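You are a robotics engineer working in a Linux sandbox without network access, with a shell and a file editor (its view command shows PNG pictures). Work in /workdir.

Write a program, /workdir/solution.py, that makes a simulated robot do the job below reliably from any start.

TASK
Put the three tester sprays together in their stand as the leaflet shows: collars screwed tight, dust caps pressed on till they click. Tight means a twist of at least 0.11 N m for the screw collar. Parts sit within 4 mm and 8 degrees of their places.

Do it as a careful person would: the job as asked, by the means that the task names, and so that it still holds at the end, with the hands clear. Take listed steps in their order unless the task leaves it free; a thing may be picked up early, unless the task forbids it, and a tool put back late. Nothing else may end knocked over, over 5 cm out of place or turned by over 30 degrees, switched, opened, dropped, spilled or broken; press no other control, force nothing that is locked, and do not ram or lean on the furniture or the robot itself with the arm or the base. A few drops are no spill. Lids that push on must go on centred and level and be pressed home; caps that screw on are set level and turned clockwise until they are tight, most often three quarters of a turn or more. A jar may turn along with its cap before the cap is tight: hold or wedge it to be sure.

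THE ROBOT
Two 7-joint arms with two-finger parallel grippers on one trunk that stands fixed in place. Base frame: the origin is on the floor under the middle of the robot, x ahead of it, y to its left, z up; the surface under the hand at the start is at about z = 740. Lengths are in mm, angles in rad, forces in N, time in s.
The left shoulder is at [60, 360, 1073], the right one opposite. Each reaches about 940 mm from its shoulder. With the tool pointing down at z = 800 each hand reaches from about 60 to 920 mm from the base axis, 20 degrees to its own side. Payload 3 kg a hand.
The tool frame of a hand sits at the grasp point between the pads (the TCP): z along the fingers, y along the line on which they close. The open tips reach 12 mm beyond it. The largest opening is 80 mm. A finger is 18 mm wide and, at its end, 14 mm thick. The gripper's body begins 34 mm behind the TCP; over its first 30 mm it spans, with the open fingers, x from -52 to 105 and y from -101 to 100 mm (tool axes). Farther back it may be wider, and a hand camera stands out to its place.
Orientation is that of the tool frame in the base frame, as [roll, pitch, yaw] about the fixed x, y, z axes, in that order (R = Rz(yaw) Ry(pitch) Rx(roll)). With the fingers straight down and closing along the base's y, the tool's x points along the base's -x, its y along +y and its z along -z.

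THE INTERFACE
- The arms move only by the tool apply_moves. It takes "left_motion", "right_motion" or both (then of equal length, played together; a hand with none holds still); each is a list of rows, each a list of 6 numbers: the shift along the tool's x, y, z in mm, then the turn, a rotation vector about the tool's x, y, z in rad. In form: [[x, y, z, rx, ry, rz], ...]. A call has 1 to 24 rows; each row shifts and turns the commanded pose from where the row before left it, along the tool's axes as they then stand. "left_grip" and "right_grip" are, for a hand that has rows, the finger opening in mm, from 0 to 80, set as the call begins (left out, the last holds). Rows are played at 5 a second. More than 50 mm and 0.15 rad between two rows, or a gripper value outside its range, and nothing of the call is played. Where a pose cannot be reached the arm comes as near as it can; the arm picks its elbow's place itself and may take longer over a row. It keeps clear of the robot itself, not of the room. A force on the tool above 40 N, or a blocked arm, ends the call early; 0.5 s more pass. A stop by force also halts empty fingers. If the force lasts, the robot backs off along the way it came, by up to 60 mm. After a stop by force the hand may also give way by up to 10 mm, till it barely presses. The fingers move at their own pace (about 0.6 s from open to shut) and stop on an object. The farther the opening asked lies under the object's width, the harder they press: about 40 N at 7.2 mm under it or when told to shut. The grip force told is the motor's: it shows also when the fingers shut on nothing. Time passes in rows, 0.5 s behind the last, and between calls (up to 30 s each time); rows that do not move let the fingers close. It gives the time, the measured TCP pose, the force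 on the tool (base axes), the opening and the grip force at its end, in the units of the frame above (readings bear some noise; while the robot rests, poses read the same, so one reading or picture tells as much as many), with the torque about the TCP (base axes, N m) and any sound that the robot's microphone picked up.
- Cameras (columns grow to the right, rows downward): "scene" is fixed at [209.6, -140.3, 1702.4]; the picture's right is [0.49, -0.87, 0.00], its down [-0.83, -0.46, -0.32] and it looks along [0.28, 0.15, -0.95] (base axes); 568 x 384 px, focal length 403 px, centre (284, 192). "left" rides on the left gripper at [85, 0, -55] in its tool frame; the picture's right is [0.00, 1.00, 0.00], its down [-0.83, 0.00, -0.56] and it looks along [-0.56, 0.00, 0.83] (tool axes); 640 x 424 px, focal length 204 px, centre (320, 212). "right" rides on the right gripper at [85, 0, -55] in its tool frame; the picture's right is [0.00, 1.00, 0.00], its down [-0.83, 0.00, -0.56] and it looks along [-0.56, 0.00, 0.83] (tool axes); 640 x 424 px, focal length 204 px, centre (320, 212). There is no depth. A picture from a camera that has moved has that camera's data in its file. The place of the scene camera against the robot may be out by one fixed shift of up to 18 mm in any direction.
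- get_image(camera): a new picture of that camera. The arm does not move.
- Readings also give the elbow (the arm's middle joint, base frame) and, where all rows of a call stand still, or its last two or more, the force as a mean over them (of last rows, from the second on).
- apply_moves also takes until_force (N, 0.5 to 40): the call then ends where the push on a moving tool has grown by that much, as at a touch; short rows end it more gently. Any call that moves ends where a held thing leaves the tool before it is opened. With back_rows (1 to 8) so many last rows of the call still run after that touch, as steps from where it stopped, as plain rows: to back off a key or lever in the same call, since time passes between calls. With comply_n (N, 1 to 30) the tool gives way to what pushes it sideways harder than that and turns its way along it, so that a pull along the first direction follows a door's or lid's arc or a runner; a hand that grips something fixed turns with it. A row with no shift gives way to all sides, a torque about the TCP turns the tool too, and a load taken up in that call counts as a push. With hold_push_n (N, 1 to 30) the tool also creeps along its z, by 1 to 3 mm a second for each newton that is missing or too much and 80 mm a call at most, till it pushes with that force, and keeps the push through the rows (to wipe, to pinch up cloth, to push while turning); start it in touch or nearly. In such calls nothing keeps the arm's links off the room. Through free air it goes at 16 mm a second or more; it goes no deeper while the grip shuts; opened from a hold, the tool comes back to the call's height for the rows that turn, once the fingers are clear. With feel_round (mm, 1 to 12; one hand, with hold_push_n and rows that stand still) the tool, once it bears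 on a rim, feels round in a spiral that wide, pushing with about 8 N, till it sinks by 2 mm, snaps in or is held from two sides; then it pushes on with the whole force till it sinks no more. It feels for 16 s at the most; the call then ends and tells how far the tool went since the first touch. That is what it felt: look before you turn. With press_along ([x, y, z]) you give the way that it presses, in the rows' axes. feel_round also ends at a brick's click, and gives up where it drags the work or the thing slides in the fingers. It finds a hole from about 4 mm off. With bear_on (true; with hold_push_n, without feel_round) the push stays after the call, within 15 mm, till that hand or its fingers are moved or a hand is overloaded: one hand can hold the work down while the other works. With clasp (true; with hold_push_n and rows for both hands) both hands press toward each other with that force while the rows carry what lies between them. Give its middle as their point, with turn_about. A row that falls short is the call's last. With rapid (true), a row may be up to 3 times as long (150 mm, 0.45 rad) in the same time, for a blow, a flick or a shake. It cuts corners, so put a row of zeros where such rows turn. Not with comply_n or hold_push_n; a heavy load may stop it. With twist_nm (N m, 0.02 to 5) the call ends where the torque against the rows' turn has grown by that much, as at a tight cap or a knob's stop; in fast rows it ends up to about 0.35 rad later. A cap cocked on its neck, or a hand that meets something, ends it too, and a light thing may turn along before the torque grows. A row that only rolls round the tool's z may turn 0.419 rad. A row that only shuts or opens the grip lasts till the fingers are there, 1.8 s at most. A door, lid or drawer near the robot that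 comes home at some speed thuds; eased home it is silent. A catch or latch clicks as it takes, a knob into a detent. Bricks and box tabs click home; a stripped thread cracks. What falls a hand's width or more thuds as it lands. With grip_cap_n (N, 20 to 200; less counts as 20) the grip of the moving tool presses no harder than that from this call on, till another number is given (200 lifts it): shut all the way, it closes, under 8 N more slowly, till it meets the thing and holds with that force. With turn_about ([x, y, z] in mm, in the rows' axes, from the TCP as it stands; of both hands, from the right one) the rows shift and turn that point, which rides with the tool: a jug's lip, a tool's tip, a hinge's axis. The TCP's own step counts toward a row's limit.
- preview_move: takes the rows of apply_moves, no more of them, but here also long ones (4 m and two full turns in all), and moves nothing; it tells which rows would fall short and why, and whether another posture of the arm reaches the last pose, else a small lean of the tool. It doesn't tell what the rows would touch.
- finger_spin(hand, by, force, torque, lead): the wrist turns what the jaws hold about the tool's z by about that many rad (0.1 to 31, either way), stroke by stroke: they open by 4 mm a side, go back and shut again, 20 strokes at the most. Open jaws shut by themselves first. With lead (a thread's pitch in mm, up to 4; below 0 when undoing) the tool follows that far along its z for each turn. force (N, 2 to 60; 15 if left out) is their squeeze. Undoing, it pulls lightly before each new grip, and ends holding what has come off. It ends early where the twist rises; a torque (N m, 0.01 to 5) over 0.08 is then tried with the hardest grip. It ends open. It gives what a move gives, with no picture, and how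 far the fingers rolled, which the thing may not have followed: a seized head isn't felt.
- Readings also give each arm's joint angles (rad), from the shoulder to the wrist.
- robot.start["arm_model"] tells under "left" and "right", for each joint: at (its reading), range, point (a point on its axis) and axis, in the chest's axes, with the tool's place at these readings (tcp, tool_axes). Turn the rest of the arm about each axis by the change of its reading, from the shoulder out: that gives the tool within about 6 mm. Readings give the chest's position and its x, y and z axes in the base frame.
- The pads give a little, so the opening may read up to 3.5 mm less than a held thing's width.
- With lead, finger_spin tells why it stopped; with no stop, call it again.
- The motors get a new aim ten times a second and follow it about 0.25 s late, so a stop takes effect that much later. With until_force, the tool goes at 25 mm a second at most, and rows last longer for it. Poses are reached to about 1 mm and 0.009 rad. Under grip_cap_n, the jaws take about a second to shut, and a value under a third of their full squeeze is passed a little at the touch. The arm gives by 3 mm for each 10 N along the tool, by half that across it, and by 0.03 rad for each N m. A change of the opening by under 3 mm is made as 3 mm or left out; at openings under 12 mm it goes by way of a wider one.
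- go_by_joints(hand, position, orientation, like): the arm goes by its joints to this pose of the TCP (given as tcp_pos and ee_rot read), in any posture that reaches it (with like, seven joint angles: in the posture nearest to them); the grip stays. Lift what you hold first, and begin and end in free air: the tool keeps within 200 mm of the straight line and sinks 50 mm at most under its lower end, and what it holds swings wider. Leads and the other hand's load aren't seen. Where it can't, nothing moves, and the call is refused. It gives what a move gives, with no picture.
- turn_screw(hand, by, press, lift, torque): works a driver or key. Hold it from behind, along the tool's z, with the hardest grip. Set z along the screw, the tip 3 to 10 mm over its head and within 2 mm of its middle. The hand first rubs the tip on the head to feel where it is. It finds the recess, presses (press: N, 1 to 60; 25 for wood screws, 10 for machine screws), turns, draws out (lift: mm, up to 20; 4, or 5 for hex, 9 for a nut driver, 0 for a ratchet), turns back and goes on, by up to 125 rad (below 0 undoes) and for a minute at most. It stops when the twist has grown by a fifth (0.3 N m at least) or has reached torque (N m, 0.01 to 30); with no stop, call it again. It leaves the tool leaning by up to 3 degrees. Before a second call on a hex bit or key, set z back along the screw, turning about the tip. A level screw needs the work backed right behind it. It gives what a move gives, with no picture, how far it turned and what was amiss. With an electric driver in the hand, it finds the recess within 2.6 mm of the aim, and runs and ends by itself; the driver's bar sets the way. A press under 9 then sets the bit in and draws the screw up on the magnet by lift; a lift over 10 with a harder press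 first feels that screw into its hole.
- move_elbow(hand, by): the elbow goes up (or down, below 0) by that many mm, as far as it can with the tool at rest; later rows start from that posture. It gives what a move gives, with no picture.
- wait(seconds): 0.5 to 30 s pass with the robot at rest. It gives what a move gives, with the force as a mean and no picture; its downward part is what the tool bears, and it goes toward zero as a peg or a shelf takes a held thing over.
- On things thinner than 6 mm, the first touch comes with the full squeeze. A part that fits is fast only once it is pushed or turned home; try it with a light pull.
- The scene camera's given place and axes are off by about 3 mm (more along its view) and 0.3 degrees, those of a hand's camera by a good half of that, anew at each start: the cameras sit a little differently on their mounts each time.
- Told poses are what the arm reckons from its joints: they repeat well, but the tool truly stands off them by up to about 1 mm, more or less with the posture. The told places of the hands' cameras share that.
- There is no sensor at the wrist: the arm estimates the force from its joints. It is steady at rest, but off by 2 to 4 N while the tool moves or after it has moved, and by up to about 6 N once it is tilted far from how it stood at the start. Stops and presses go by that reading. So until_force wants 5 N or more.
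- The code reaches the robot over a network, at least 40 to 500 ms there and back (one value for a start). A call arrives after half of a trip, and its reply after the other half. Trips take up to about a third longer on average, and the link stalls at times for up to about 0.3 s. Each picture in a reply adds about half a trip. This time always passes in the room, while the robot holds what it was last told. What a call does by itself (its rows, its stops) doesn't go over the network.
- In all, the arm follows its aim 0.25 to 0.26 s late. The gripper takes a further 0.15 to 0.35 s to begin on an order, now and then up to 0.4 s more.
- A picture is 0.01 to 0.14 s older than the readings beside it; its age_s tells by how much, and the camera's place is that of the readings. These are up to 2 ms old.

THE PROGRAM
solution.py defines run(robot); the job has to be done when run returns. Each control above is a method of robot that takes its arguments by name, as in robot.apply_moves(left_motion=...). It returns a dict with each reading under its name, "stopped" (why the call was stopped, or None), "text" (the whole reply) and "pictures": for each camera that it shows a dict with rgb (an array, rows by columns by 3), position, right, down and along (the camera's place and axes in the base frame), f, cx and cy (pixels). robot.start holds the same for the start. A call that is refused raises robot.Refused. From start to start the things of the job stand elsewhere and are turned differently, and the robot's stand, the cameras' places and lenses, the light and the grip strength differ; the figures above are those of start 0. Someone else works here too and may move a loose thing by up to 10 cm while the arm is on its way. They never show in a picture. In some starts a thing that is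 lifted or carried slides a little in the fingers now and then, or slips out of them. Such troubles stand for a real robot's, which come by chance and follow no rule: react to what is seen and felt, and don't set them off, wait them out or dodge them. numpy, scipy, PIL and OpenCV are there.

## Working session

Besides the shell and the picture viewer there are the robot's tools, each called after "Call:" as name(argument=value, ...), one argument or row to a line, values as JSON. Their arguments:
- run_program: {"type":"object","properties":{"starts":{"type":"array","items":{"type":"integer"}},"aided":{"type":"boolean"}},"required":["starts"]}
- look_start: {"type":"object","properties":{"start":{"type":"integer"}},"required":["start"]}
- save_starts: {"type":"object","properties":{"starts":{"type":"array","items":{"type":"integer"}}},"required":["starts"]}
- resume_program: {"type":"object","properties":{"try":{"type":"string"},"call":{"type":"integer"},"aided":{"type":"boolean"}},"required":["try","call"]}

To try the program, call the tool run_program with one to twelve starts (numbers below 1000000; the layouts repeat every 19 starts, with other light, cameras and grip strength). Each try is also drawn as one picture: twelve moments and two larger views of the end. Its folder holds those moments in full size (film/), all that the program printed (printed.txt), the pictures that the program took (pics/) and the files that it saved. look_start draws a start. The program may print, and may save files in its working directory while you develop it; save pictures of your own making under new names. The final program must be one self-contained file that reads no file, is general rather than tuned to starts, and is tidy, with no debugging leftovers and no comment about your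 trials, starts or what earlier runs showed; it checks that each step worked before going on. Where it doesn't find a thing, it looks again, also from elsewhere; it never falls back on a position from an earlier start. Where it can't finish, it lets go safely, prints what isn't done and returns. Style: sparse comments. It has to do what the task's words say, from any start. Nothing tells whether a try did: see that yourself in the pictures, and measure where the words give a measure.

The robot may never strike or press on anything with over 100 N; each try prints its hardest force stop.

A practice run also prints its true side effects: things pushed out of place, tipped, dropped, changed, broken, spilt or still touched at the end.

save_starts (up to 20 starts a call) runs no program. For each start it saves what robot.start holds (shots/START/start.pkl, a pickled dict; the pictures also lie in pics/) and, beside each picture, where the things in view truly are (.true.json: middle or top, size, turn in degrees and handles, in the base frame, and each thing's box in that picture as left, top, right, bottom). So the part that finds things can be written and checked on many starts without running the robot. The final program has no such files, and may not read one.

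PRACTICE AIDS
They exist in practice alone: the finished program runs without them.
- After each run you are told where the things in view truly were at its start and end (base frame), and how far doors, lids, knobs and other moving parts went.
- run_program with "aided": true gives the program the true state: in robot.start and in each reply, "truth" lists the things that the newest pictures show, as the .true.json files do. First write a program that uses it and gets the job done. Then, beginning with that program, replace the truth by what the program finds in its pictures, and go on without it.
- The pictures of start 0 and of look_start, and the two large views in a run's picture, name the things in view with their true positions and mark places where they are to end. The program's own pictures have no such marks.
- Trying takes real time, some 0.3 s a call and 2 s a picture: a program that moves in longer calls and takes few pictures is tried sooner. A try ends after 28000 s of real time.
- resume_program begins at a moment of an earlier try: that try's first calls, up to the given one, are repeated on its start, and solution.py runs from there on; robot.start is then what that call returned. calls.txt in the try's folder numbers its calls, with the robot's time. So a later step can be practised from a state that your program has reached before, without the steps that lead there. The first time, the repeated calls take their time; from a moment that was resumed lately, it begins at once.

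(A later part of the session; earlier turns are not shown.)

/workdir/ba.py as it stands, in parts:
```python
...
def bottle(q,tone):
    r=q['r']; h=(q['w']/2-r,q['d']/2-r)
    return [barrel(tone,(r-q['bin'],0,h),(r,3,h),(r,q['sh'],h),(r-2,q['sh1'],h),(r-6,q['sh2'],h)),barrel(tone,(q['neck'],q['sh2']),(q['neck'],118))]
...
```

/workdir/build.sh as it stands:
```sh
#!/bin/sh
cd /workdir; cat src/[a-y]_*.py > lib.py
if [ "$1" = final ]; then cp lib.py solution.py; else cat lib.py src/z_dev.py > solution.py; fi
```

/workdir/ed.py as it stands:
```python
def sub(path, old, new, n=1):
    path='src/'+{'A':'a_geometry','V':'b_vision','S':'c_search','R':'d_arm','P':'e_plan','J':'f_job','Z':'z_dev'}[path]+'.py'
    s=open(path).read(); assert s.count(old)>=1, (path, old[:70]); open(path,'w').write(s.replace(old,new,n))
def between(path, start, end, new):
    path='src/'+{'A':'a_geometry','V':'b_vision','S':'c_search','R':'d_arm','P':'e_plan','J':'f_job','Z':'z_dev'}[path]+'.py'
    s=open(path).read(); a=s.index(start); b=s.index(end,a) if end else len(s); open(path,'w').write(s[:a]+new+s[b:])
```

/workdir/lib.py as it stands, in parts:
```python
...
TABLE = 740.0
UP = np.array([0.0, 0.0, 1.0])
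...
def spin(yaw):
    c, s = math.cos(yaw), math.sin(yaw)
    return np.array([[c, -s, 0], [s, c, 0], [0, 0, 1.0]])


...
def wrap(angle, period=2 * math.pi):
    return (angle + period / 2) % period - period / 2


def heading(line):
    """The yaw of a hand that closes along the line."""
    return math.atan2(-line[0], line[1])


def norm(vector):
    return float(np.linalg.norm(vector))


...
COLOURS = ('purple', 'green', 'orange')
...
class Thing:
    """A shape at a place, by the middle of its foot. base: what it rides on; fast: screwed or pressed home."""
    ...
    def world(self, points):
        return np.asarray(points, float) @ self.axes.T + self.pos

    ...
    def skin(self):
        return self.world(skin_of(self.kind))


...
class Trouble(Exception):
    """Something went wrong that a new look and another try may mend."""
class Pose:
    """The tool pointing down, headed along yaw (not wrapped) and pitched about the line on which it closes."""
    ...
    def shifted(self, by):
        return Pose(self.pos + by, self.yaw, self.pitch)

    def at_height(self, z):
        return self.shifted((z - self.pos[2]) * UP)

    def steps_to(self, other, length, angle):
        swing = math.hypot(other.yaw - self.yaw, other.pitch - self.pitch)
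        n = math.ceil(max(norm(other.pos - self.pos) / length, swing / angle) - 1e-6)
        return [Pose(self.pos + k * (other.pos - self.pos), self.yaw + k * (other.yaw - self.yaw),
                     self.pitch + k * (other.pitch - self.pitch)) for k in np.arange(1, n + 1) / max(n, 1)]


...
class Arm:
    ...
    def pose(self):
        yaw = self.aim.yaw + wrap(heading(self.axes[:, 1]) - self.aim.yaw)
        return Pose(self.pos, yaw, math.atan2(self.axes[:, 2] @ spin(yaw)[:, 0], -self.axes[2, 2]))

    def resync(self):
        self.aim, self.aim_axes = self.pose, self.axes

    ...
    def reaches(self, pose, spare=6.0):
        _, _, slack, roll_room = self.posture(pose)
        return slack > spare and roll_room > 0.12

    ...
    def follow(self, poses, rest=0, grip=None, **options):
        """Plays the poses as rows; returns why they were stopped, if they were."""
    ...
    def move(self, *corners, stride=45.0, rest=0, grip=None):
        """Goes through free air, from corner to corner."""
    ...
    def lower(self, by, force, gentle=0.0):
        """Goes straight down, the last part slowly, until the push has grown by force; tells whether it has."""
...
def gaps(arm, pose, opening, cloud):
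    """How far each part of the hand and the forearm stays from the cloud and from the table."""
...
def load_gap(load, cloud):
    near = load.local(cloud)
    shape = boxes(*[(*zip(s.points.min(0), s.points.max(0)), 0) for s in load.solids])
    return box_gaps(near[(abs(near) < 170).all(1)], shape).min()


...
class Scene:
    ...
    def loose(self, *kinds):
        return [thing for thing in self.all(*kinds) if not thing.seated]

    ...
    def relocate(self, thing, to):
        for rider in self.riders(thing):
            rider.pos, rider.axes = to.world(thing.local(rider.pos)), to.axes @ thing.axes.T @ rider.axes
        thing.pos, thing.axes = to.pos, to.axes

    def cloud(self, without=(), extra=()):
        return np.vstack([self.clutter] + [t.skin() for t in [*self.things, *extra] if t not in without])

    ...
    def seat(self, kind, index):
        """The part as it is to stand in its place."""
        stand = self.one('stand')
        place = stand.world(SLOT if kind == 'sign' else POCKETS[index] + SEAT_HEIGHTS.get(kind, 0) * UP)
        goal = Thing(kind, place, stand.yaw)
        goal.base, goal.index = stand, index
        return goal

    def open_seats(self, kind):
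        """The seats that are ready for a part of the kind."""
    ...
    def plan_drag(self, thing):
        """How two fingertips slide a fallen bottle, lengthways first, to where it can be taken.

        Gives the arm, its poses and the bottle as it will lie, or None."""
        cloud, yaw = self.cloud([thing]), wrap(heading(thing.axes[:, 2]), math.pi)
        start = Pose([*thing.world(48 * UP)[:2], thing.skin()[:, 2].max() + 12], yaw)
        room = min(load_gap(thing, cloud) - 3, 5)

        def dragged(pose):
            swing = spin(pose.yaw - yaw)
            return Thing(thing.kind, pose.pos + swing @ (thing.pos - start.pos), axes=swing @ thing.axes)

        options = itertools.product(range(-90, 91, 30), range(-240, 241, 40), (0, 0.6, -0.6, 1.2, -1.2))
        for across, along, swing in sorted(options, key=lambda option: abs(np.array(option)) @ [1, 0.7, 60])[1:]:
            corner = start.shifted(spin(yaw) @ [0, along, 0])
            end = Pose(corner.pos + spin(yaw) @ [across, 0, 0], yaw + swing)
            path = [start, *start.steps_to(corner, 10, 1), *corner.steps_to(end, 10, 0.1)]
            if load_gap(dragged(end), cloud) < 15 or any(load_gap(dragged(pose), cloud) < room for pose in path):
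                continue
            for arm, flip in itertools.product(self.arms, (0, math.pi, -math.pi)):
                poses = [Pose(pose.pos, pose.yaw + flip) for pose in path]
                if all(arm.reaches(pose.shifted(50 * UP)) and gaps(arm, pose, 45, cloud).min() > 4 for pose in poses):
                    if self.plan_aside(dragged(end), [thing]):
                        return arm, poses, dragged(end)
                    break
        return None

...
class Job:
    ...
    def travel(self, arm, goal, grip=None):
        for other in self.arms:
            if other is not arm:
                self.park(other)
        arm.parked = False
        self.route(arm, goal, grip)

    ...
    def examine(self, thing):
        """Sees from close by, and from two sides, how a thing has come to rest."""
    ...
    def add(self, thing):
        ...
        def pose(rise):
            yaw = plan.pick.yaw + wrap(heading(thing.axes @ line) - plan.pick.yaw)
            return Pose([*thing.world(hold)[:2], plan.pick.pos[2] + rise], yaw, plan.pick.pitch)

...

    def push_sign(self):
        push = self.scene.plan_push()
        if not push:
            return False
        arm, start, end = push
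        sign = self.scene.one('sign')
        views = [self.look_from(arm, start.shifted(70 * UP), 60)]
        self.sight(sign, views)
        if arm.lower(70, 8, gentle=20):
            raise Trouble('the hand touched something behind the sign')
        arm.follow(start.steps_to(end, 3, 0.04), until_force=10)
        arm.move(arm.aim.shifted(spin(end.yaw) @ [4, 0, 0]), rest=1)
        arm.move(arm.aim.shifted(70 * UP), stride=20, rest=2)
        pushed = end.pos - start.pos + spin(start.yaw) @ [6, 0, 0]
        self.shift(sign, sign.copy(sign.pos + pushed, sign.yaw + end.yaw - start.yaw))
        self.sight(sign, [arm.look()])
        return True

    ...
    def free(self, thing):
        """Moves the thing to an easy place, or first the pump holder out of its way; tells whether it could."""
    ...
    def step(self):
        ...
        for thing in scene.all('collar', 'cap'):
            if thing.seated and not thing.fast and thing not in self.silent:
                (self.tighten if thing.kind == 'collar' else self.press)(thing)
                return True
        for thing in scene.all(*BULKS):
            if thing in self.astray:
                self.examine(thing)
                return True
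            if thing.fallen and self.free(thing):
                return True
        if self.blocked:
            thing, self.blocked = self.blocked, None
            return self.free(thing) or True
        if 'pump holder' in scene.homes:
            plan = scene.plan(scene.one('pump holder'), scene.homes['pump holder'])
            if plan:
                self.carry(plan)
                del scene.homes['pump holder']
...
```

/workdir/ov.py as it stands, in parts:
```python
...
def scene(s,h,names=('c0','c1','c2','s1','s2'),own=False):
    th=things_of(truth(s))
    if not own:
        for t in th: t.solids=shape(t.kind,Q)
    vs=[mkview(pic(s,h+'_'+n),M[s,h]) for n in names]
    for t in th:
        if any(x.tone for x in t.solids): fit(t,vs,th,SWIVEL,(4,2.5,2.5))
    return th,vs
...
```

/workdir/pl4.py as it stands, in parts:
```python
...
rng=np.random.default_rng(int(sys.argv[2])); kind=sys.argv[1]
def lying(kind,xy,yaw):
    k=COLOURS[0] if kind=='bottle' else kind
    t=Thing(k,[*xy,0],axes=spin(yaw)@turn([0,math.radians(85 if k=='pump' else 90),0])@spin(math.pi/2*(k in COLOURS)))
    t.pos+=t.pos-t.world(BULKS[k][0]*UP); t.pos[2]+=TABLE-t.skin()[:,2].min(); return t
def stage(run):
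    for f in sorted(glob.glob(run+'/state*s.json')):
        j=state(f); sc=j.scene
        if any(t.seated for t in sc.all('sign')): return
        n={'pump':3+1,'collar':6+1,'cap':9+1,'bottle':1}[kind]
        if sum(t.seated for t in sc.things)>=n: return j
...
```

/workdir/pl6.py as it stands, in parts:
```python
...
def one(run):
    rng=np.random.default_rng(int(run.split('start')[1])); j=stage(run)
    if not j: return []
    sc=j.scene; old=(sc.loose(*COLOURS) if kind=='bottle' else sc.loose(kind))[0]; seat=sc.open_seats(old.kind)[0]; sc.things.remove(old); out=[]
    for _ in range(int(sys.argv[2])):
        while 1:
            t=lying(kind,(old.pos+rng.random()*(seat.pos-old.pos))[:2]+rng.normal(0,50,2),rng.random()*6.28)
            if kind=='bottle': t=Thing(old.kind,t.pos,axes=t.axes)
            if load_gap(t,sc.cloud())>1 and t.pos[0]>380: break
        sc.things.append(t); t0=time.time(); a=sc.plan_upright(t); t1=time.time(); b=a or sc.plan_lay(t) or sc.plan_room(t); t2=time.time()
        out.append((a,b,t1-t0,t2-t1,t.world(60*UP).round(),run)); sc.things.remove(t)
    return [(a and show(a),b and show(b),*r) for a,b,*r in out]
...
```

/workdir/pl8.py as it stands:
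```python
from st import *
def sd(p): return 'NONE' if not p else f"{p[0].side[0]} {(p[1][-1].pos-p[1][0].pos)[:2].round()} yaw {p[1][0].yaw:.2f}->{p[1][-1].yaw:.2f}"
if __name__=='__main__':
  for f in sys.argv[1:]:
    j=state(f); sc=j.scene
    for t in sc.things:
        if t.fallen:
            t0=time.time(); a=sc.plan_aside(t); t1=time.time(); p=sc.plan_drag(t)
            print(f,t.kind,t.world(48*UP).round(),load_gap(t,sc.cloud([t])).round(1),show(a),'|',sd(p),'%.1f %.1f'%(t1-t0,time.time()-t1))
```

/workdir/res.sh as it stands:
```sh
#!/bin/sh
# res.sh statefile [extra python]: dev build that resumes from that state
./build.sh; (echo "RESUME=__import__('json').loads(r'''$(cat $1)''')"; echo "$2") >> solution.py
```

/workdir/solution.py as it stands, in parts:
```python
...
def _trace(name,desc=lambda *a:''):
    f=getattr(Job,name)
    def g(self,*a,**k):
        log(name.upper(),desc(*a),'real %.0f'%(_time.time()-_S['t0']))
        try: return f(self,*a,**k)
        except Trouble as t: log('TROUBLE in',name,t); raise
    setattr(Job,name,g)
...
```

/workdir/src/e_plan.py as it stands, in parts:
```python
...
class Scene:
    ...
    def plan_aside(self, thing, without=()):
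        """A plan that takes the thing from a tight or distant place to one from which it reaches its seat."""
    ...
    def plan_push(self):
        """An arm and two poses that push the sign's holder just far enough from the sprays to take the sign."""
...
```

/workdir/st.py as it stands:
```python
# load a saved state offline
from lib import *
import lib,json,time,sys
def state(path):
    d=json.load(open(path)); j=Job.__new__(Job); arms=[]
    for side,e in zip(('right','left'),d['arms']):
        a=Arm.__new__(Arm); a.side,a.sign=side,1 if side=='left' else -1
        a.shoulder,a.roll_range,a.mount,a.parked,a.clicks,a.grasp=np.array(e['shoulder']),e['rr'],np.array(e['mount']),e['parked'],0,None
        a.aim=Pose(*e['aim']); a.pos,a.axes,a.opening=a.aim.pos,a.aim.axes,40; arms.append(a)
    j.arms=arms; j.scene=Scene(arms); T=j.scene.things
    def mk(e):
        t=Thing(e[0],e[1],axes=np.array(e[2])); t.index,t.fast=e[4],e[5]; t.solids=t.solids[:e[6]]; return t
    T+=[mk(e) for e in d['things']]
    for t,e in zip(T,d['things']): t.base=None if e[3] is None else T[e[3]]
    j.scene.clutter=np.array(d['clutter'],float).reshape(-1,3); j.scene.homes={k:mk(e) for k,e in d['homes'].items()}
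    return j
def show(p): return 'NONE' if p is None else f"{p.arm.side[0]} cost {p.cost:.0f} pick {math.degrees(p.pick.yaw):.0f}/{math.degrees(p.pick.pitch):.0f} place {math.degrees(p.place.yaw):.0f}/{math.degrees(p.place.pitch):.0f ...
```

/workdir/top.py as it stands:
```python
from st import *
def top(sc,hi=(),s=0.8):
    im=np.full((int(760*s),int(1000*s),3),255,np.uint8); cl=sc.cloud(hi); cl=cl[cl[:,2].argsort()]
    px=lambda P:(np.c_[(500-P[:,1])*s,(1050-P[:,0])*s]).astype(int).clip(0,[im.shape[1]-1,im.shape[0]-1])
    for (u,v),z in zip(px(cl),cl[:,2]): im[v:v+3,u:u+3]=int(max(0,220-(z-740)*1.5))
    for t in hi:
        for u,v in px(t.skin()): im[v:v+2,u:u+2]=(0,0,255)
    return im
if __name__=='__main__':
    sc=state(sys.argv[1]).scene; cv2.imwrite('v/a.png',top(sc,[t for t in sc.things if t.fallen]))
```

```bash
cd /workdir && export OMP_NUM_THREADS=1; cat > /tmp/e.py <<'EOF'
from ed import *
sub('P','''        room = min(load_gap(thing, cloud) - 3, 5)

        def dragged(pose):''','''        room = min(load_gap(thing, cloud) - 3, 5)
        if start.pos[2] > TABLE + 70:
            return None

        def dragged(pose):''')
sub('J','''    def push_sign(self):''','''    def drag(self, bottle):
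        """Slides a fallen bottle out of a tight place; tells whether there was a way."""
        way = self.scene.plan_drag(bottle)
        if not way:
            return False
        arm, poses, goal = way
        before = bottle.pos
        self.travel(arm, poses[0].shifted(25 * UP), 45)
        if arm.lower(35, 6, gentle=20):
            arm.follow([pose.at_height(arm.aim.pos[2]) for pose in poses], hold_push_n=8)
            arm.resync()
            self.scene.relocate(bottle, goal)
        arm.move(arm.aim.shifted(50 * UP), stride=20, rest=2)
        self.astray[bottle] = []
        self.examine(bottle)
        if norm(bottle.pos - before) < 10:
            raise Trouble(f'the {bottle.kind} does not slide')
        return True

    def push_sign(self):''')
sub('J','''            if thing.fallen and self.free(thing):
''','''            if thing.fallen and (self.free(thing) or thing.kind in COLOURS and self.drag(thing)):
''')
sub('P','''*start.steps_to(corner, 10, 1), *corner.steps_to(end, 10, 0.1)]''','''*start.steps_to(corner, 6, 1), *corner.steps_to(end, 6, 0.08)]''')
EOF
PYTHONPATH=. python3 /tmp/e.py; ./build.sh; sed -i 's/b=a or sc.plan_lay(t) or sc.plan_room(t); t2=time.time()/b=a or sc.plan_lay(t) or sc.plan_room(t); c=b or (kind=="bottle" and sc.plan_drag(t)); t2=time.time(); a,b=b,(c and (b or Plan(0,c[0],t,c[2],c[1][0],c[1][-1]))) or None/' pl6.py; time python3 pl6.py bottle 8; cat src/z_dev.py | sed -n 1,128p | cut -c1-220
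```

```text
bottle 88 [0.89 0.93 0.43 1.2 ] max t 20.294616222381592
[('12', [718, -81], 3), ('12', [727, -128], 2), ('12', [726, -91], 4), ('12', [710, -27], 4), ('12', [715, -113], 2), ('4', [597, -62], 3)]


# ======== DEV ========
import time as _time, pickle as _pickle, traceback as _tb
_LOG=open('log.txt','w'); _S={'n':0,'t':0.0,'truth':None,'job':None,'t0':_time.time()}
def log(*a):
    f=lambda x: str(np.round(x,1).tolist()).replace(',','') if isinstance(x,np.ndarray) else f'{x:.2f}' if isinstance(x,float) else str(x)
    _LOG.write(f"#{_S['n']} {_S['t']:.0f}s "+' '.join(map(f,a))+'\n'); _LOG.flush()
_KIND={'tester stand':'stand','mist pump':'pump','tester sign':'sign','screw collar':'collar','dust cap':'cap','pump holder':'pump holder'}
def _true(thing):
    best=None
    for t in _S['truth'] or []:
        k=_KIND.get(t['name']) or ('spray bottle' in t['name'] and t['name'].split()[0])
        if k==thing.kind:
            mid=thing.world([0,0,(BULKS[k][1] if k in BULKS else t['size'][2])/2]); d=np.array(t['centre'])-mid
            if best is None or norm(d)<norm(best[0]): best=(d,t)
    if not best: return ''
    return f"TRUE{np.round(best[0],1).tolist()} dyaw {math.degrees(wrap(math.radians(best[1]['yaw'])-thing.yaw,math.pi)):.1f} tilt {best[1].get('tilt')}".replace(',','')
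class _Robot:
    def __init__(s,r): s.r=r; s.start=r.start; s.Refused=r.Refused
    def __getattr__(s,name):
        def call(**k):
            r=getattr(s.r,name)(**k); _S['n']+=1; _S['t']=r.get('time',_S['t'])
            if name=='get_image': _S['truth']=r.get('truth')
            else:
                h='left' if 'left_motion' in k or k.get('hand')=='left' else 'right'
                o={a:b for a,b in k.items() if 'motion' not in a}
                ex=[l for l in r['text'].split('\n') if not l.startswith(('time','left','chest','right','truth','stops so'))]
                o={a.replace(h+'_',''):b for a,b in o.items()}; ex=[l.replace('the force on the tool changed by as much as was asked','TOUCH').split('; the commanded pose now lies')[0] for l in ex]
                if o or ex: log('   ',h[0],len(k.get(h+'_motion',[])),o,np.array(r[h+'_tcp_pos']),'yaw %.3f'%r[h+'_ee_rot'][2],'F',np.array(r[h+'_contact_force']),'Mz',r[h+'_moment'][2],'op',r[h+'_opening'],' | '.join(ex
            return r
        return call
_look=Arm.look
def look(self):
    v=_look(self); v.n=_S['n']; j=_S['job']
    _pickle.dump(dict(pic=dict(position=v.told_eye,right=v.told_axes[:,0],down=v.told_axes[:,1],along=v.told_axes[:,2],f=v.focal,cx=v.centre[0],cy=v.centre[1]),side=self.side,pos=self.pos,axes=self.axes,opening=self.open
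    return v
Arm.look=look
_fit=fit
def fit(*a,**k):
    r=_fit(*a,**k); _S['fit']=r; return r
_locate=Job.locate
def locate(self,thing,views,*a,**k):
    r=_locate(self,thing,views,*a,**k); t=r or thing
    log('  locate',thing.kind,len(views),bool(r),'n',_S['fit'][0],'sh',_S['fit'][1],_S['fit'][2],'d',(t.pos-thing.pos)[:2],'%.1f'%math.degrees(wrap(t.yaw-thing.yaw)),'at',t.pos,_true(t)); return r
Job.locate=locate
_pres=View.presence
def presence(self,thing,others):
    r=_pres(self,thing,others)
    if r[0]>30 and r[1]<0.55: log('  presence',thing.kind,thing.pos,r[0],float(r[1]))
    return r
View.presence=presence
_cg=Job.check_grasp
def check_grasp(self,arm,view):
    g=arm.grasp; before=_true(view.load); ld=view.load; _cg(self,arm,view); s=arm.grasp
    log('  inhand',g.thing.kind,'n','dfoot',s.foot-g.foot,'dpitch %.1f'%math.degrees(s.pitch-g.pitch),'before',before[:22],'after',_true(view.load))
Job.check_grasp=check_grasp
def _trace(name,desc=lambda *a:''):
    f=getattr(Job,name)
    def g(self,*a,**k):
        log(name.upper(),desc(*a),'real %.0f'%(_time.time()-_S['t0']))
        try: return f(self,*a,**k)
        except Trouble as t: log('TROUBLE in',name,t); raise
    setattr(Job,name,g)
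_trim=Arm.trim
def trim(self,goal,foot=(0,0,0),within=0.5):
    _trim(self,goal,foot,within)
    if within<0.5: log('  trim',goal.pos[:2],'off',(self.pos+self.axes@foot-goal.pos-goal.axes@foot)[:2])
Arm.trim=trim
_sf=search_fallen
def search_fallen(kind,views,known,guess=None):
    t=_sf(kind,views,known,guess); log('  FALLEN',kind,len(views),*([t.pos,'tilt %.0f'%math.degrees(math.acos(np.clip(t.axes[2,2],-1,1))),_true(t)] if t else ['NONE'])); return t
_trace('examine',lambda t:t.kind); _trace('set_down'); _trace('survey'); _trace('tighten'); _trace('withdraw'); _trace('place',lambda p:p.thing.kind); _trace('screw'); _trace('sink'); _trace('press'); _trace('push_sign')
_trace('pick',lambda p:f"{p.thing.kind} {p.arm.side} cost {p.cost:.0f} at {p.thing.pos.round()} yaw {math.degrees(p.pick.yaw):.0f} pitch {math.degrees(p.pick.pitch):.0f} to {p.goal.pos.round()} {'seat' if p.goal.seated e
REPEATS=3
def _dump(j):
    T=j.scene.things; ix=lambda t: None if t is None else T.index(t)
    th=lambda t: None if t is None else (t.kind,t.pos.tolist(),t.axes.tolist(),ix(t.base),t.index,bool(t.fast),len(t.solids))
    return dict(things=[th(t) for t in T],clutter=j.scene.clutter.astype(np.int16).tolist(),homes={k:th(t) for k,t in j.scene.homes.items()},goal=th(j.errand and j.errand.goal),blocked=ix(j.blocked),
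        arms=[dict(mount=a.mount.tolist(),parked=a.parked,tfc=[x.tolist() for x in a.tool_from_camera],aim=(a.aim.pos.tolist(),a.aim.yaw,a.aim.pitch),shoulder=a.shoulder.tolist(),rr=[float(x) for x in a.roll_range],
        grasp=a.grasp and (ix(a.grasp.thing),a.grasp.foot.tolist(),a.grasp.pitch,a.grasp.twist)) for a in j.arms],n=_S['n'])
def _restore(robot,d):
    def init(a,robot,side):
        e=d['arms'][side=='left']; a.robot,a.side,a.sign=robot,side,1 if side=='left' else -1
        a.shoulder,a.roll_range,a.mount,a.parked,a.clicks,a.grasp=np.array(e['shoulder']),e['rr'],np.array(e['mount']),e['parked'],0,None
        a.tool_from_camera=[np.array(x) for x in e['tfc']]; a.read(robot.start if side+'_tcp_pos' in robot.start else robot.wait(seconds=0.5)); a.aim=Pose(*e['aim']); a.aim_axes=a.aim.axes
    Arm.__init__=init; j=Job(robot); T=j.scene.things
    def mk(e):
        t=Thing(e[0],e[1],axes=np.array(e[2])); t.index,t.fast=e[4],e[5]; t.solids=t.solids[:e[6]]; return t
    T+=[mk(e) for e in d['things']]
    for t,e in zip(T,d['things']): t.base=None if e[3] is None else T[e[3]]
    j.scene.clutter=np.array(d['clutter'],float).reshape(-1,3); j.scene.homes={k:mk(e) for k,e in d['homes'].items()}; j.blocked=None if d['blocked'] is None else T[d['blocked']]
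    if d['goal']: goal=mk(d['goal']); goal.base=None if d['goal'][3] is None else T[d['goal'][3]]
    for a,e in zip(j.arms,d['arms']):
        if e['grasp']: g=a.grasp=Grasp(T[e['grasp'][0]],a.pos,a.axes); g.foot,g.pitch,g.twist=np.array(e['grasp'][1]),*e['grasp'][2:]; j.errand=Plan(0,a,g.thing,goal,None,None)
    _S['n']=d['n']; return j
def _saving(name):
    f=getattr(Job,name)
    def g(self,*a,**k):
        open(f"state{_S['n']:03d}{name[0]}.json",'w').write(__import__('json').dumps(_dump(self),default=float)); return f(self,*a,**k)
    setattr(Job,name,g)
_saving('step'); _saving('withdraw')
RESUME=None
def run(robot):
    robot=_Robot(robot)
    job=_S['job']=_restore(robot,RESUME) if RESUME else Job(robot)
    if RESUME:
        survey=job.survey
        def first():
            job.survey=survey
            if RESUME.get('trouble'): raise Trouble('resumed')
        job.survey=first
    try: job.run()
    except Exception: log(_tb.format_exc()); print(_tb.format_exc().splitlines()[-1][:200])
    log('END real %.0f'%(_time.time()-_S['t0']))
_RNG=np.random.default_rng(0)
def _arm_drop(arm,row):
    """the next moves open the hand at that row"""
    follow=arm.follow; left=[row]
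    def f(poses,rest=0,grip=None,**o):
        if not arm.grasp: del arm.follow; return follow(poses,rest,grip,**o)
        if len(poses)+rest<=left[0]: left[0]-=len(poses)+rest+3; return follow(poses,rest,grip,**o)
        del arm.follow; k=max(left[0],0); poses=poses+poses[-1:]*rest
        if k>1: follow(poses[:k-1])
        log('DROP',arm.grasp.thing.kind,arm.pos)
        follow(poses[max(k-1,0):k+3],grip=arm.opening+10); arm.set_grip(0)
        return 'the held thing left the tool'
    arm.follow=f
real	1m22.051s
user	2m9.724s
sys	0m7.068s
```

```bash
cd /workdir && export OMP_NUM_THREADS=1; cat > pl9.py <<'EOF'
import sys; sys.argv=['x','bottle','1']
from pl4 import *
from top import top
run='runs/020_start12'; rng=np.random.default_rng(12); j=stage(run); sc=j.scene; old=sc.loose(*COLOURS)[0]; seat=sc.open_seats(old.kind)[0]; sc.things.remove(old); T=[]
for _ in range(8):
    while 1:
        t=lying('bottle',(old.pos+rng.random()*(seat.pos-old.pos))[:2]+rng.normal(0,50,2),rng.random()*6.28); t=Thing(old.kind,t.pos,axes=t.axes)
        if load_gap(t,sc.cloud())>1 and t.pos[0]>380: break
    if t.world(60*UP)[0]<700: continue
    T.append(t); cloud=sc.cloud(); yaw=wrap(heading(t.axes[:,2]),math.pi); print(t.world(48*UP).round(),'%.2f'%yaw)
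    for flip in (0,math.pi):
      for pitch in (0,.2,.4,-.2,-.4):
        p=Pose([*t.world(48*UP)[:2],t.skin()[:,2].max()+12],yaw+flip,pitch)
        if pitch==0 or gaps(j.arms[0],p,45,cloud).min()>4: print('  ',flip>0,pitch,[a.reaches(p.shifted(50*UP)) for a in j.arms],gaps(j.arms[0],p,45,cloud)[5:].round())
cv2.imwrite('v/a.png',top(sc,T))
EOF
python3 pl9.py
```

```text
[713. -92. 758.] -0.39
   False 0 [True, True] [ 54.  32.  41.  48. -16.  -6.  57.  53. 144.]
   True 0 [True, False] [ 50.  32.  41.  16.   6.  32.  57.  53. 144.]
[ 713. -112.  758.] -0.36
   False 0 [True, False] [ 57.  36.  45.  52. -14.   1.  63.  58. 144.]
   False -0.4 [True, False] [51. 21. 15. 27.  9. 36. 28. 36. 82.]
   True 0 [True, False] [ 53.  36.  45.  23.   5.  33.  67.  68. 144.]
   True -0.2 [True, False] [50. 43. 33. 11. 22. 51. 40. 35. 50.]
[ 718. -137.  758.] -0.78
   False 0 [True, False] [ 42.   8.  20.  53. -12.  13.  53.  77. 144.]
   True 0 [True, False] [ 47.   8.  20.  64.  24.  48.  45.  82. 144.]
   True -0.2 [True, False] [44. 15. 31. 51. 38. 63. 60. 98. 63.]
   True -0.4 [True, False] [41. 19. 34. 15. 55. 78. 36. 25. 53.]
[ 725. -102.  758.] -0.08
   False 0 [True, False] [ 56.  47.  50.  37.  -1.  11.  63.  60. 135.]
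   False -0.2 [True, False] [ 53.  39.  39.  24.   6.  25.  53.  60. 101.]
   False -0.4 [True, False] [50. 31. 23. 14. 19. 43. 29. 23. 63.]
   True 0 [True, False] [ 69.  47.  50.  28.  -8.  17.  71.  71. 135.]
   True -0.2 [True, False] [69. 44. 34. 16.  7. 36. 40. 37. 44.]
[ 703. -213.  758.] -0.23
   False 0 [True, False] [ 68.  -7.   0.  79.  61.  77.  40.  74. 144.]
   False -0.4 [True, False] [75.  9. 25. 68. 74. 82. 51. 69. 97.]
   True 0 [True, False] [ 38.  -7.   0.  62.  19.  48.  44.  74. 144.]
[ 714. -146.  758.] -0.66
   False 0 [True, False] [ 50.  20.  30.  55. -10.  16.  61.  78. 144.]
   False -0.2 [True, False] [ 47.  13.  17.  46.   7.  34.  43.  66. 126.]
   False -0.4 [True, False] [45.  6.  5. 36. 29. 55. 25. 45. 97.]
   True 0 [True, False] [ 49.  20.  30.  62.  21.  47.  54.  86. 144.]
   True 0.2 [True, False] [ 52.  13.  17.  74.   6.  32.  36.  66. 126.]
   True -0.2 [True, False] [ 46.  26.  42.  50.  36.  62.  70. 104.  70.]
   True -0.4 [True, False] [42. 31. 37. 18. 54. 79. 38. 26. 65.]
[714. -38. 758.] 0.38
   False 0 [True, True] [ 46.   5.   5.  41. -16.  -3.  47.  47. 113.]
   True 0 [True, False] [ 56.   5.   5.   7.  -6.  21.  40.  47. 113.]
[ 708. -123.  758.] -0.56
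   False 0 [True, False] [ 56.  28.  38.  59. -16.   0.  68.  62. 144.]
   False -0.4 [True, False] [51. 15. 12. 36. 10. 38. 29. 45. 95.]
   True 0 [True, False] [ 44.  28.  38.  26.  17.  45.  62.  70. 144.]
   True -0.2 [True, False] [41. 35. 36. 14. 35. 61. 44. 38. 56.]
```

View /workdir/v/a.png

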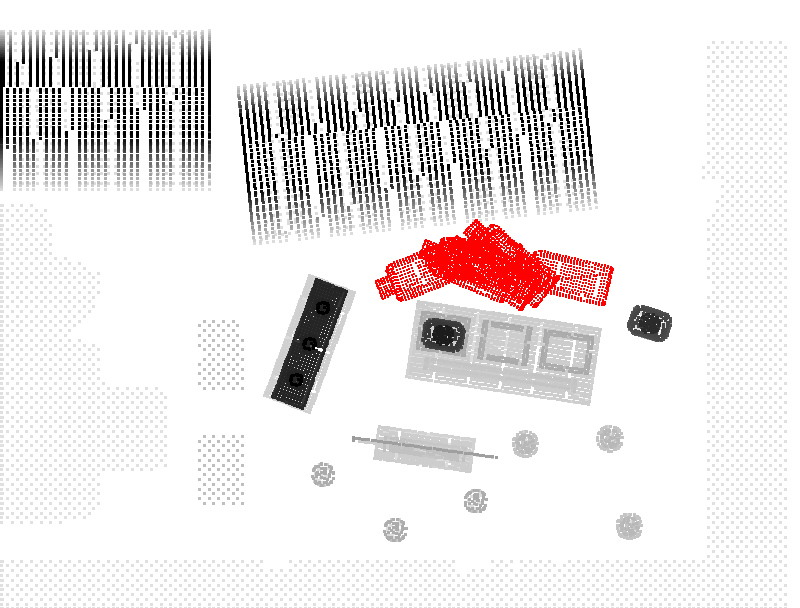

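```bash
cd /workdir && export OMP_NUM_THREADS=1; cat > /tmp/e.py <<'EOF'
from ed import *
between('P','''    def plan_drag(self, thing):''','''    def plan_push(self):''','''    def plan_drag(self, bottle):
        """How two fingertips slide a fallen bottle to where it can be taken: arm, poses, the bottle there; or None."""
        over = np.r_[bottle.world(48 * UP)[:2], bottle.skin()[:, 2].max() + 12]
        cloud, yaw = self.cloud([bottle]), wrap(heading(bottle.axes[:, 2]), math.pi)
        room = min(load_gap(bottle, cloud) - 3, 5)
        steps = sorted(itertools.product((0, 1, -1), repeat=3), key=norm)[1:19]
        queue = [(arm, yaw + flip, [(0, 0, 0)]) for arm in self.arms for flip in (0, math.pi, -math.pi)]
        tried = set()
        for arm, first_yaw, nodes in itertools.islice(queue, 12000 * (over[2] < TABLE + 70)):
            poses = [Pose(over + spin(yaw) @ [15 * x, 15 * y, 0], first_yaw + 0.15 * swing) for x, y, swing in nodes]
            swing = spin(poses[-1].yaw - first_yaw)
            moved = Thing(bottle.kind, poses[-1].pos + swing @ (bottle.pos - over), axes=swing @ bottle.axes)
            gap = load_gap(moved, cloud)
            if gap < room or not arm.reaches(poses[-1].shifted(50 * UP)) or gaps(arm, poses[-1], 45, cloud).min() < 4:
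                continue
            if gap > 15 and len(nodes) > 2 and not any(np.mod(nodes[-1], 2)) and self.plan_aside(moved, [bottle]):
                return arm, poses, moved
            for step in steps:
                node = tuple(np.add(nodes[-1], step))
                if (arm, first_yaw, node) not in tried:
                    tried.add((arm, first_yaw, node))
                    queue.append((arm, first_yaw, nodes + [node]))
        return None

''')
EOF
cp src/e_plan.py /tmp/e_plan_twoleg.py; PYTHONPATH=. python3 /tmp/e.py; ./build.sh; python3 pl8.py runs/030_start18/state057s.json runs/023_start37/state0*s.json; time python3 pl6.py bottle 8
```

```text
runs/030_start18/state057s.json green [ 690. -196.  765.] 6.2 NONE | r [0. 0.] yaw 0.22->-0.08 0.8 0.4
runs/023_start37/state042s.json green [ 698. -134.  765.] 2.2 NONE | r [-46. -83.] yaw -0.18->-0.18 0.9 2.2
runs/023_start37/state047s.json green [ 698. -134.  764.] 2.5 NONE | r [-46. -83.] yaw -0.18->-0.18 0.9 1.9
runs/023_start37/state066s.json green [ 698. -134.  764.] 0.9 NONE | r [-46. -83.] yaw -0.18->-0.18 1.0 1.8
runs/023_start37/state082s.json green [ 698. -134.  764.] 2.5 NONE | NONE 1.3 0.0
runs/023_start37/state098s.json green [ 698. -134.  765.] 1.7 NONE | r [-46. -83.] yaw -0.18->-0.48 1.3 1.6
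bottle 88 [0.89 0.98 0.43 1.41] max t 29.277615070343018
[('12', [726, -91], 1), ('12', [710, -27], 2)]
real	1m32.361s
user	2m30.051s
sys	0m9.049s
```

```bash
cd /workdir && export OMP_NUM_THREADS=1; cat > /tmp/e.py <<'EOF'
from ed import *
sub('P','''        room = min(load_gap(bottle, cloud) - 3, 5)
        steps =''','''        if over[2] > TABLE + 70:
            return None
        room = min(load_gap(bottle, cloud) - 3, 5)
        steps =''')
sub('P','12000 * (over[2] < TABLE + 70)','12000')
sub('J','''            arm.follow([pose.at_height(arm.aim.pos[2]) for pose in poses], hold_push_n=8)
''','''            path = [pose.at_height(arm.aim.pos[2]) for a, b in zip(poses, poses[1:]) for pose in a.steps_to(b, 6, 0.08)]
            arm.follow(path, hold_push_n=8)
''')
sub('Z',"_trace('examine',lambda t:t.kind);","_trace('examine',lambda t:t.kind); _trace('drag',lambda t:t.kind);")
EOF
PYTHONPATH=. python3 /tmp/e.py; cat exp_stop.py; ./res.sh runs/023_start37/state042s.json "STOP=('pump',)"; cat exp_stop.py >> solution.py; sed -n 38,46p runs/023_start37/calls.txt | cut -c1-150
```

```text
_step=Job.step
def step(self):
    if not self.scene.loose(*STOP): print('DONE'); return False
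    return _step(self)
Job.step=step
38 88.7 s get_image
39 91.1 s apply_moves
40 91.2 s get_image
41 94.0 s apply_moves
42 94.2 s get_image
43 117.2 s apply_moves
44 121.3 s apply_moves
45 121.5 s get_image
46 124.7 s apply_moves
```

```bash
cd /workdir && ./res.sh runs/023_start37/state042s.json "STOP=COLOURS"; cat exp_stop.py >> solution.py; cat lg.sh
```

```text
#!/bin/sh
# lg.sh run start from to : log lines by call number
awk -v a=$3 -v b=$4 '/^#/{n=substr($1,2)+0; if(n>=a&&n<=b)print}' runs/$1_start$2/log.txt | sed -e "s/'until_force'/uf/; s/stopped in row/row/; s/(left hand)//; s/(right hand)//; s/the torque grew by the amount asked.*/TWIST/; s/ tilt 0$//" | cut -c1-${5:-175}
```

Call:
resume_program(
  try="023_start37",
  call=42,
  aided=true,
)

```text
start 37: the program ran to its end; ended at 306 s after 98 calls; force stops 0; side effects: none; picture: runs/032_start37/film.png
truly, at the start (base frame, mm): tester stand middle [628.0, -12.0, 758.0], turned -88.0 degrees; purple spray bottle middle [496.0, -229.0, 799.0], turned -103.0 degrees; mist pump middle [564.0, 183.0, 823.0], turned -92.0 degrees; green spray bottle middle [681.0, -198.0, 799.0], turned -93.0 degrees; mist pump middle [612.0, 181.0, 823.0], turned -92.0 degrees; orange spray bottle middle [429.0, -160.0, 799.0], turned -81.0 degrees; mist pump middle [660.0, 179.0, 823.0], turned -92.0 degrees; tester sign middle [520.0, 32.0, 767.0], turned -89.0 degrees; screw collar middle [475.0, 224.0, 752.0], turned -106.0 degrees; dust cap middle [421.0, 204.0, 756.0], turned -123.0 degrees; screw collar middle [459.0, -77.0, 752.0], turned -154.0 degrees; dust cap middle [461.0, 100.0, 756.0], turned -113.0 degrees; screw collar middle [419.0, 5.0, 752.0], turned -66.0 degrees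; dust cap middle [396.0, 86.0, 756.0], turned 117.0 degrees; pump holder middle [612.0, 181.0, 801.0], turned -92.0 degrees; tester spray leaflet middle [834.0, -46.0, 873.0], turned -92.0 degrees
truly, at the end (base frame, mm): tester stand middle [628.0, -12.0, 758.0], turned -88.0 degrees; purple spray bottle middle [638.0, 67.0, 809.0], turned -88.0 degrees; mist pump middle [564.0, 183.0, 823.0], turned -92.0 degrees; green spray bottle middle [640.0, -11.0, 809.0], turned 92.0 degrees; mist pump middle [612.0, 181.0, 823.0], turned -92.0 degrees; orange spray bottle middle [644.0, -90.0, 809.0], turned -89.0 degrees; mist pump middle [660.0, 179.0, 823.0], turned -92.0 degrees; tester sign middle [520.0, 32.0, 767.0], turned -89.0 degrees; screw collar middle [475.0, 224.0, 752.0], turned -106.0 degrees; dust cap middle [421.0, 204.0, 756.0], turned -123.0 degrees; screw collar middle [459.0, -77.0, 752.0], turned -154.0 degrees; dust cap middle [461.0, 100.0, 756.0], turned -113.0 degrees; screw collar middle [419.0, 5.0, 752.0], turned -66.0 degrees; dust cap middle [396.0, 86.0, 756.0], turned 117.0 degrees; green mailer front wall middle [425.0, 595.0, 741.0], turned to 0.0 degrees (shut 90.0, open 0.0); green mailer right front ear middle [426.0, 492.0, 741.0], turned to -0.0 degrees (shut 90.0, open 0.0)
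truly, parts that move: green mailer front wall turns from 90 (shut) to 0 (open) degrees: 0 at the start, 0 to 0 on the way, 0 at the end; green mailer right front ear turns from 90 (shut) to 0 (open) degrees: -0 at the start, -0 to -0 on the way, -0 at the end
DONE
Not done: 1 x sign, 3 x cap, 3 x collar, 3 x pump
```

```bash
cd /workdir && ./lg.sh 032 37 42 80 150 | grep -E "DRAG|FALLEN|PICK|TROUBLE|hold_push|SET_DOWN" ; ./res.sh runs/030_start18/state057s.json "STOP=COLOURS"; cat exp_stop.py >> solution.py
```

```text
#42 0s DRAG green real 95
#46 113s     r 20 {'hold_push_n': 8} [653.9 -215.5 802.5] yaw 2.962 F [2.6 1.9 8.5] Mz -0.03 op 44.80 
#51 122s   FALLEN green 2 [647.6 -261.5 763.5] tilt 89 TRUE[-0.7 -0.5 0.7] dyaw 35.2 tilt 90
#51 122s PICK green right cost 4 at [ 648. -261.  763.] yaw 79 pitch 28 to [ 619. -266.  765.] spot real 135
#58 140s SET_DOWN  real 158
#66 153s   FALLEN green 2 [621.3 -266.3 763.1] tilt 89 TRUE[-0.7 -0.7 0.9] dyaw 33.4 tilt 90
#66 153s PICK green left cost 17 at [ 621. -266.  763.] yaw -100 pitch 20 to [ 525. -105.  740.] spot real 186
#74 178s SET_DOWN  real 216
```

Call:
resume_program(
  try="030_start18",
  call=57,
  aided=true,
)

```text
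start 18: the program ran to its end; ended at 369 s after 106 calls; force stops 0; side effects: none; picture: runs/033_start18/film.png
truly, at the start (base frame, mm): tester stand middle [628.0, -12.0, 758.0], turned -87.0 degrees; purple spray bottle middle [496.0, -229.0, 799.0], turned -103.0 degrees; mist pump middle [564.0, 183.0, 823.0], turned -92.0 degrees; green spray bottle middle [681.0, -197.0, 799.0], turned -93.0 degrees; mist pump middle [612.0, 181.0, 823.0], turned -92.0 degrees; orange spray bottle middle [429.0, -160.0, 799.0], turned -81.0 degrees; mist pump middle [660.0, 179.0, 823.0], turned -92.0 degrees; tester sign middle [520.0, 33.0, 767.0], turned -89.0 degrees; screw collar middle [475.0, 224.0, 752.0], turned -106.0 degrees; dust cap middle [420.0, 204.0, 756.0], turned -123.0 degrees; screw collar middle [459.0, -77.0, 752.0], turned -153.0 degrees; dust cap middle [461.0, 100.0, 756.0], turned -113.0 degrees; screw collar middle [419.0, 6.0, 752.0], turned -66.0 degrees; dust cap middle [396.0, 87.0, 756.0], turned 117.0 degrees; pump holder middle [612.0, 181.0, 801.0], turned -92.0 degrees; cistern blocks carton middle [599.0, 315.0, 749.0], turned -90.0 degrees
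truly, at the end (base frame, mm): tester stand middle [628.0, -12.0, 758.0], turned -87.0 degrees; purple spray bottle middle [637.0, 67.0, 809.0], turned -87.0 degrees; mist pump middle [564.0, 183.0, 823.0], turned -92.0 degrees; green spray bottle middle [641.0, -10.0, 809.0], turned -87.0 degrees; mist pump middle [612.0, 181.0, 823.0], turned -92.0 degrees; orange spray bottle middle [643.0, -90.0, 809.0], turned -87.0 degrees; mist pump middle [660.0, 179.0, 823.0], turned -92.0 degrees; tester sign middle [520.0, 33.0, 767.0], turned -89.0 degrees; screw collar middle [475.0, 224.0, 752.0], turned -106.0 degrees; dust cap middle [420.0, 204.0, 756.0], turned -123.0 degrees; screw collar middle [459.0, -77.0, 752.0], turned -153.0 degrees; dust cap middle [461.0, 100.0, 756.0], turned -113.0 degrees; screw collar middle [419.0, 6.0, 752.0], turned -66.0 degrees; dust cap middle [396.0, 87.0, 756.0], turned 117.0 degrees; green mailer front wall middle [425.0, 595.0, 741.0], turned to 0.0 degrees (shut 90.0, open 0.0); green mailer right front ear middle [426.0, 492.0, 741.0], turned to -0.0 degrees (shut 90.0, open 0.0)
truly, parts that move: green mailer front wall turns from 90 (shut) to 0 (open) degrees: 0 at the start, 0 to 0 on the way, 0 at the end; green mailer right front ear turns from 90 (shut) to 0 (open) degrees: -0 at the start, -0 to -0 on the way, -0 at the end
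DONE
Not done: 1 x sign, 3 x cap, 3 x collar, 3 x pump
```

```bash
cd /workdir; for r in 020_start9 023_start36 023_start40; do echo == $r; awk '/PICK sign/{p=1} p' runs/$r/log.txt | grep -vE "locate|inhand|presence" | cut -c1-170 | head -22; done
```

```text
== 020_start9
#419 818s PICK sign right cost 14 at [575. -45. 750.] yaw -108 pitch -72 to [670.   9. 750.] seat real 2722
#420 824s     r 24 {'grip': 18.0} [548.0 -129.2 891.9] yaw 1.274 F [-2.3 1.5 1.4] Mz -0.20 op 18.00 
#421 825s     r 3 {'grip': 18.0} [547.7 -129.4 849.1] yaw 1.267 F [-0.3 1.4 0.9] Mz -0.14 op 18.00 
#427 832s     r 4 {'until_force': 8} [549.6 -128.3 787.3] yaw 1.269 F [-1.0 2.6 1.0] Mz -0.20 op 18.00 
#428 833s     r 1 {'grip': 0.0} [549.6 -128.3 787.4] yaw 1.267 F [-1.3 2.7 1.3] Mz -0.22 op 3.60 
#429 834s     r 2 {} [549.5 -128.6 816.8] yaw 1.262 F [-0.4 3.1 1.3] Mz -0.33 op 0.00 stopped in row 2 (right hand): the held thing left the tool; the commanded pose is n
#429 834s TROUBLE in pick the right arm was stopped: stopped in row 2 (right hand): the held thing left the tool; the commanded pose is now the measured one
#429 834s WITHDRAW  real 2760
#430 836s     r 1 {'grip': 12.0} [549.6 -128.7 816.7] yaw 1.262 F [-0.7 3.1 1.3] Mz -0.36 op 11.90 
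#431 839s SURVEY  real 2768
#432 844s     r 19 {'grip': 80.0} [400.6 -170.6 1045.8] yaw 3.140 F [-0.9 3.1 -1.1] Mz -0.01 op 79.60 
#434 846s     r 8 {'grip': 80.0} [660.1 -170.0 1045.1] yaw 3.140 F [-1.1 3.4 -1.0] Mz -0.02 op 79.60 
#436 850s     r 10 {'grip': 80.0} [559.3 -0.3 1045.5] yaw -2.089 F [-0.1 2.1 0.4] Mz -0.07 op 79.60 
#439 857s     l 12 {'grip': 80.0} [401.1 170.0 1044.9] yaw -3.138 F [-1.2 -0.6 0.4] Mz 0.03 op 79.90 
#441 860s     l 8 {'grip': 80.0} [661.2 170.1 1044.7] yaw -3.138 F [0.5 -0.7 -1.5] Mz 0.08 op 79.90 
#443 863s     l 10 {'grip': 80.0} [560.9 -0.1 1045.3] yaw 2.096 F [1.1 -0.8 0.3] Mz 0.01 op 79.90 
#444 863s PICK sign right cost 15 at [575. -46. 750.] yaw -108 pitch -72 to [671.   9. 750.] seat real 2813
#446 874s     r 16 {'grip': 18.0} [547.7 -130.9 850.5] yaw 1.269 F [-1.0 1.4 1.3] Mz -0.16 op 18.40 
#449 876s TROUBLE in pick the sign is not where it was
#449 876s WITHDRAW  real 2832
#450 878s     r 1 {'grip': 30.4} [550.9 -129.3 805.6] yaw 1.243 F [-1.8 2.8 0.9] Mz -0.26 op 30.60 
#452 885s END real 2848
== 023_start36
#584 1390s PICK sign right cost 14 at [605.  -4. 750.] yaw -100 pitch -72 to [698.  23. 750.] seat real 2388
#585 1394s     r 14 {'grip': 18.0} [589.4 -90.9 820.2] yaw 2.792 F [-0.9 1.6 0.2] Mz 0.02 op 17.90 
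#591 1404s     r 4 {'until_force': 8} [589.3 -92.4 786.8] yaw 1.391 F [-0.3 2.4 2.6] Mz -0.13 op 17.90 
#592 1405s     r 1 {'grip': 0.0} [589.3 -92.4 786.9] yaw 1.393 F [-0.5 2.4 2.8] Mz -0.12 op 3.50 
#593 1406s PLACE sign real 2403
#597 1411s SINK  real 2415
#598 1414s     r 3 {} [700.2 -67.2 805.1] yaw 1.574 F [-2.0 3.2 1.6] Mz -0.19 op 0.00 stopped in row 3 (right hand): the held thing left the tool; the commanded pose is n
#598 1414s TROUBLE in sink the right arm was stopped: stopped in row 3 (right hand): the held thing left the tool; the commanded pose is now the measured one
#598 1414s TROUBLE in place the right arm was stopped: stopped in row 3 (right hand): the held thing left the tool; the commanded pose is now the measured one
#598 1414s WITHDRAW  real 2420
#600 1416s     r 1 {'grip': 12.0} [700.1 -67.2 805.0] yaw 1.574 F [-2.3 3.3 1.7] Mz -0.20 op 12.20 
#601 1419s SURVEY  real 2429
#602 1423s     r 17 {'grip': 80.0} [400.1 -171.2 1044.9] yaw 3.138 F [-1.9 -0.2 -1.2] Mz -0.13 op 79.70 
#604 1426s     r 8 {'grip': 80.0} [660.2 -170.3 1044.4] yaw 3.140 F [-1.4 1.2 -0.1] Mz -0.09 op 79.70 
#606 1429s     r 10 {'grip': 80.0} [559.8 -0.3 1044.9] yaw -2.093 F [-1.2 0.5 0.9] Mz 0.08 op 79.70 
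#609 1436s     l 12 {'grip': 80.0} [399.6 171.2 1044.7] yaw -3.134 F [-0.8 0.2 0.9] Mz -0.02 op 80.00 
#611 1439s     l 8 {'grip': 80.0} [660.1 172.3 1043.5] yaw -3.134 F [1.1 -1.1 1.3] Mz 0.02 op 80.00 
#613 1443s     l 10 {'grip': 80.0} [559.2 -0.2 1045.2] yaw 2.089 F [0.8 -1.2 0.8] Mz 0.10 op 80.00 
#615 1447s     l 8 {'grip': 80.0} [653.9 23.4 970.3] yaw 2.880 F [1.3 -1.4 1.5] Mz 0.15 op 80.00 
#617 1452s END real 2477
== 023_start40
#595 1140s PICK sign right cost 12 at [521. -18. 750.] yaw -92 pitch -72 to [628. -71. 750.] seat real 2083
#596 1143s     r 12 {'grip': 18.0} [516.6 -107.5 819.4] yaw 2.932 F [-0.9 1.0 0.8] Mz -0.06 op 17.90 
#602 1153s     r 4 {'until_force': 8} [519.1 -104.9 786.2] yaw 1.529 F [0.7 2.1 3.4] Mz -0.43 op 17.90 
#603 1154s     r 1 {'grip': 0.0} [519.1 -104.9 786.3] yaw 1.529 F [0.6 2.1 3.4] Mz -0.43 op 3.40 
#604 1156s     r 2 {} [518.4 -104.9 816.5] yaw 1.529 F [1.0 2.9 2.0] Mz -0.51 op 0.00 stopped in row 2 (right hand): the held thing left the tool; the commanded pose is n
#604 1156s TROUBLE in pick the right arm was stopped: stopped in row 2 (right hand): the held thing left the tool; the commanded pose is now the measured one
#604 1156s WITHDRAW  real 2100
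#606 1158s     r 1 {'grip': 12.0} [518.5 -104.8 816.6] yaw 1.529 F [1.2 2.7 2.0] Mz -0.49 op 12.00 
#607 1161s SURVEY  real 2105
#608 1165s     r 17 {'grip': 80.0} [400.4 -169.7 1045.1] yaw 3.141 F [0.1 0.7 0.9] Mz -0.10 op 79.50 
#610 1168s     r 8 {'grip': 80.0} [660.1 -169.6 1044.7] yaw 3.140 F [-0.6 1.0 0.3] Mz -0.09 op 79.50 
#612 1171s     r 10 {'grip': 80.0} [560.2 -0.1 1045.1] yaw -2.093 F [0.2 2.1 1.0] Mz 0.01 op 79.50 
#615 1179s     l 12 {'grip': 80.0} [399.7 170.3 1045.1] yaw -3.138 F [-0.5 -0.6 0.6] Mz 0.09 op 79.70 
#617 1182s     l 8 {'grip': 80.0} [659.9 170.9 1044.2] yaw -3.136 F [-1.7 1.4 0.8] Mz 0.12 op 79.70 
#619 1185s     l 10 {'grip': 80.0} [560.0 0.8 1045.3] yaw 2.093 F [-0.9 1.6 0.9] Mz 0.19 op 79.70 
#620 1185s PICK sign right cost 13 at [521. -20. 750.] yaw -92 pitch -72 to [627. -71. 750.] seat real 2146
#622 1196s     r 17 {'grip': 18.0} [517.1 -108.5 820.7] yaw 2.932 F [-0.1 2.1 0.7] Mz -0.08 op 18.20 
#627 1205s     r 4 {'until_force': 8} [518.6 -108.5 787.4] yaw 1.527 F [1.3 1.2 1.8] Mz -0.42 op 18.20 
#628 1206s     r 1 {'grip': 0.0} [518.4 -107.8 787.8] yaw 1.527 F [1.4 1.5 1.6] Mz -0.38 op 3.40 
#629 1208s PLACE sign real 2175
#633 1213s SINK  real 2191
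#636 1218s     r 10 {'until_force': 6} [625.8 -161.7 795.6] yaw 1.525 F [0.5 0.0 2.6] Mz -0.40 op 3.40 stopped in row 5 (right hand): TOUCH
```

```bash
cd /workdir && ./build.sh && awk 'length>120{print FILENAME": "FNR}' src/[a-y]_*.py
```

```text
(no output)
```

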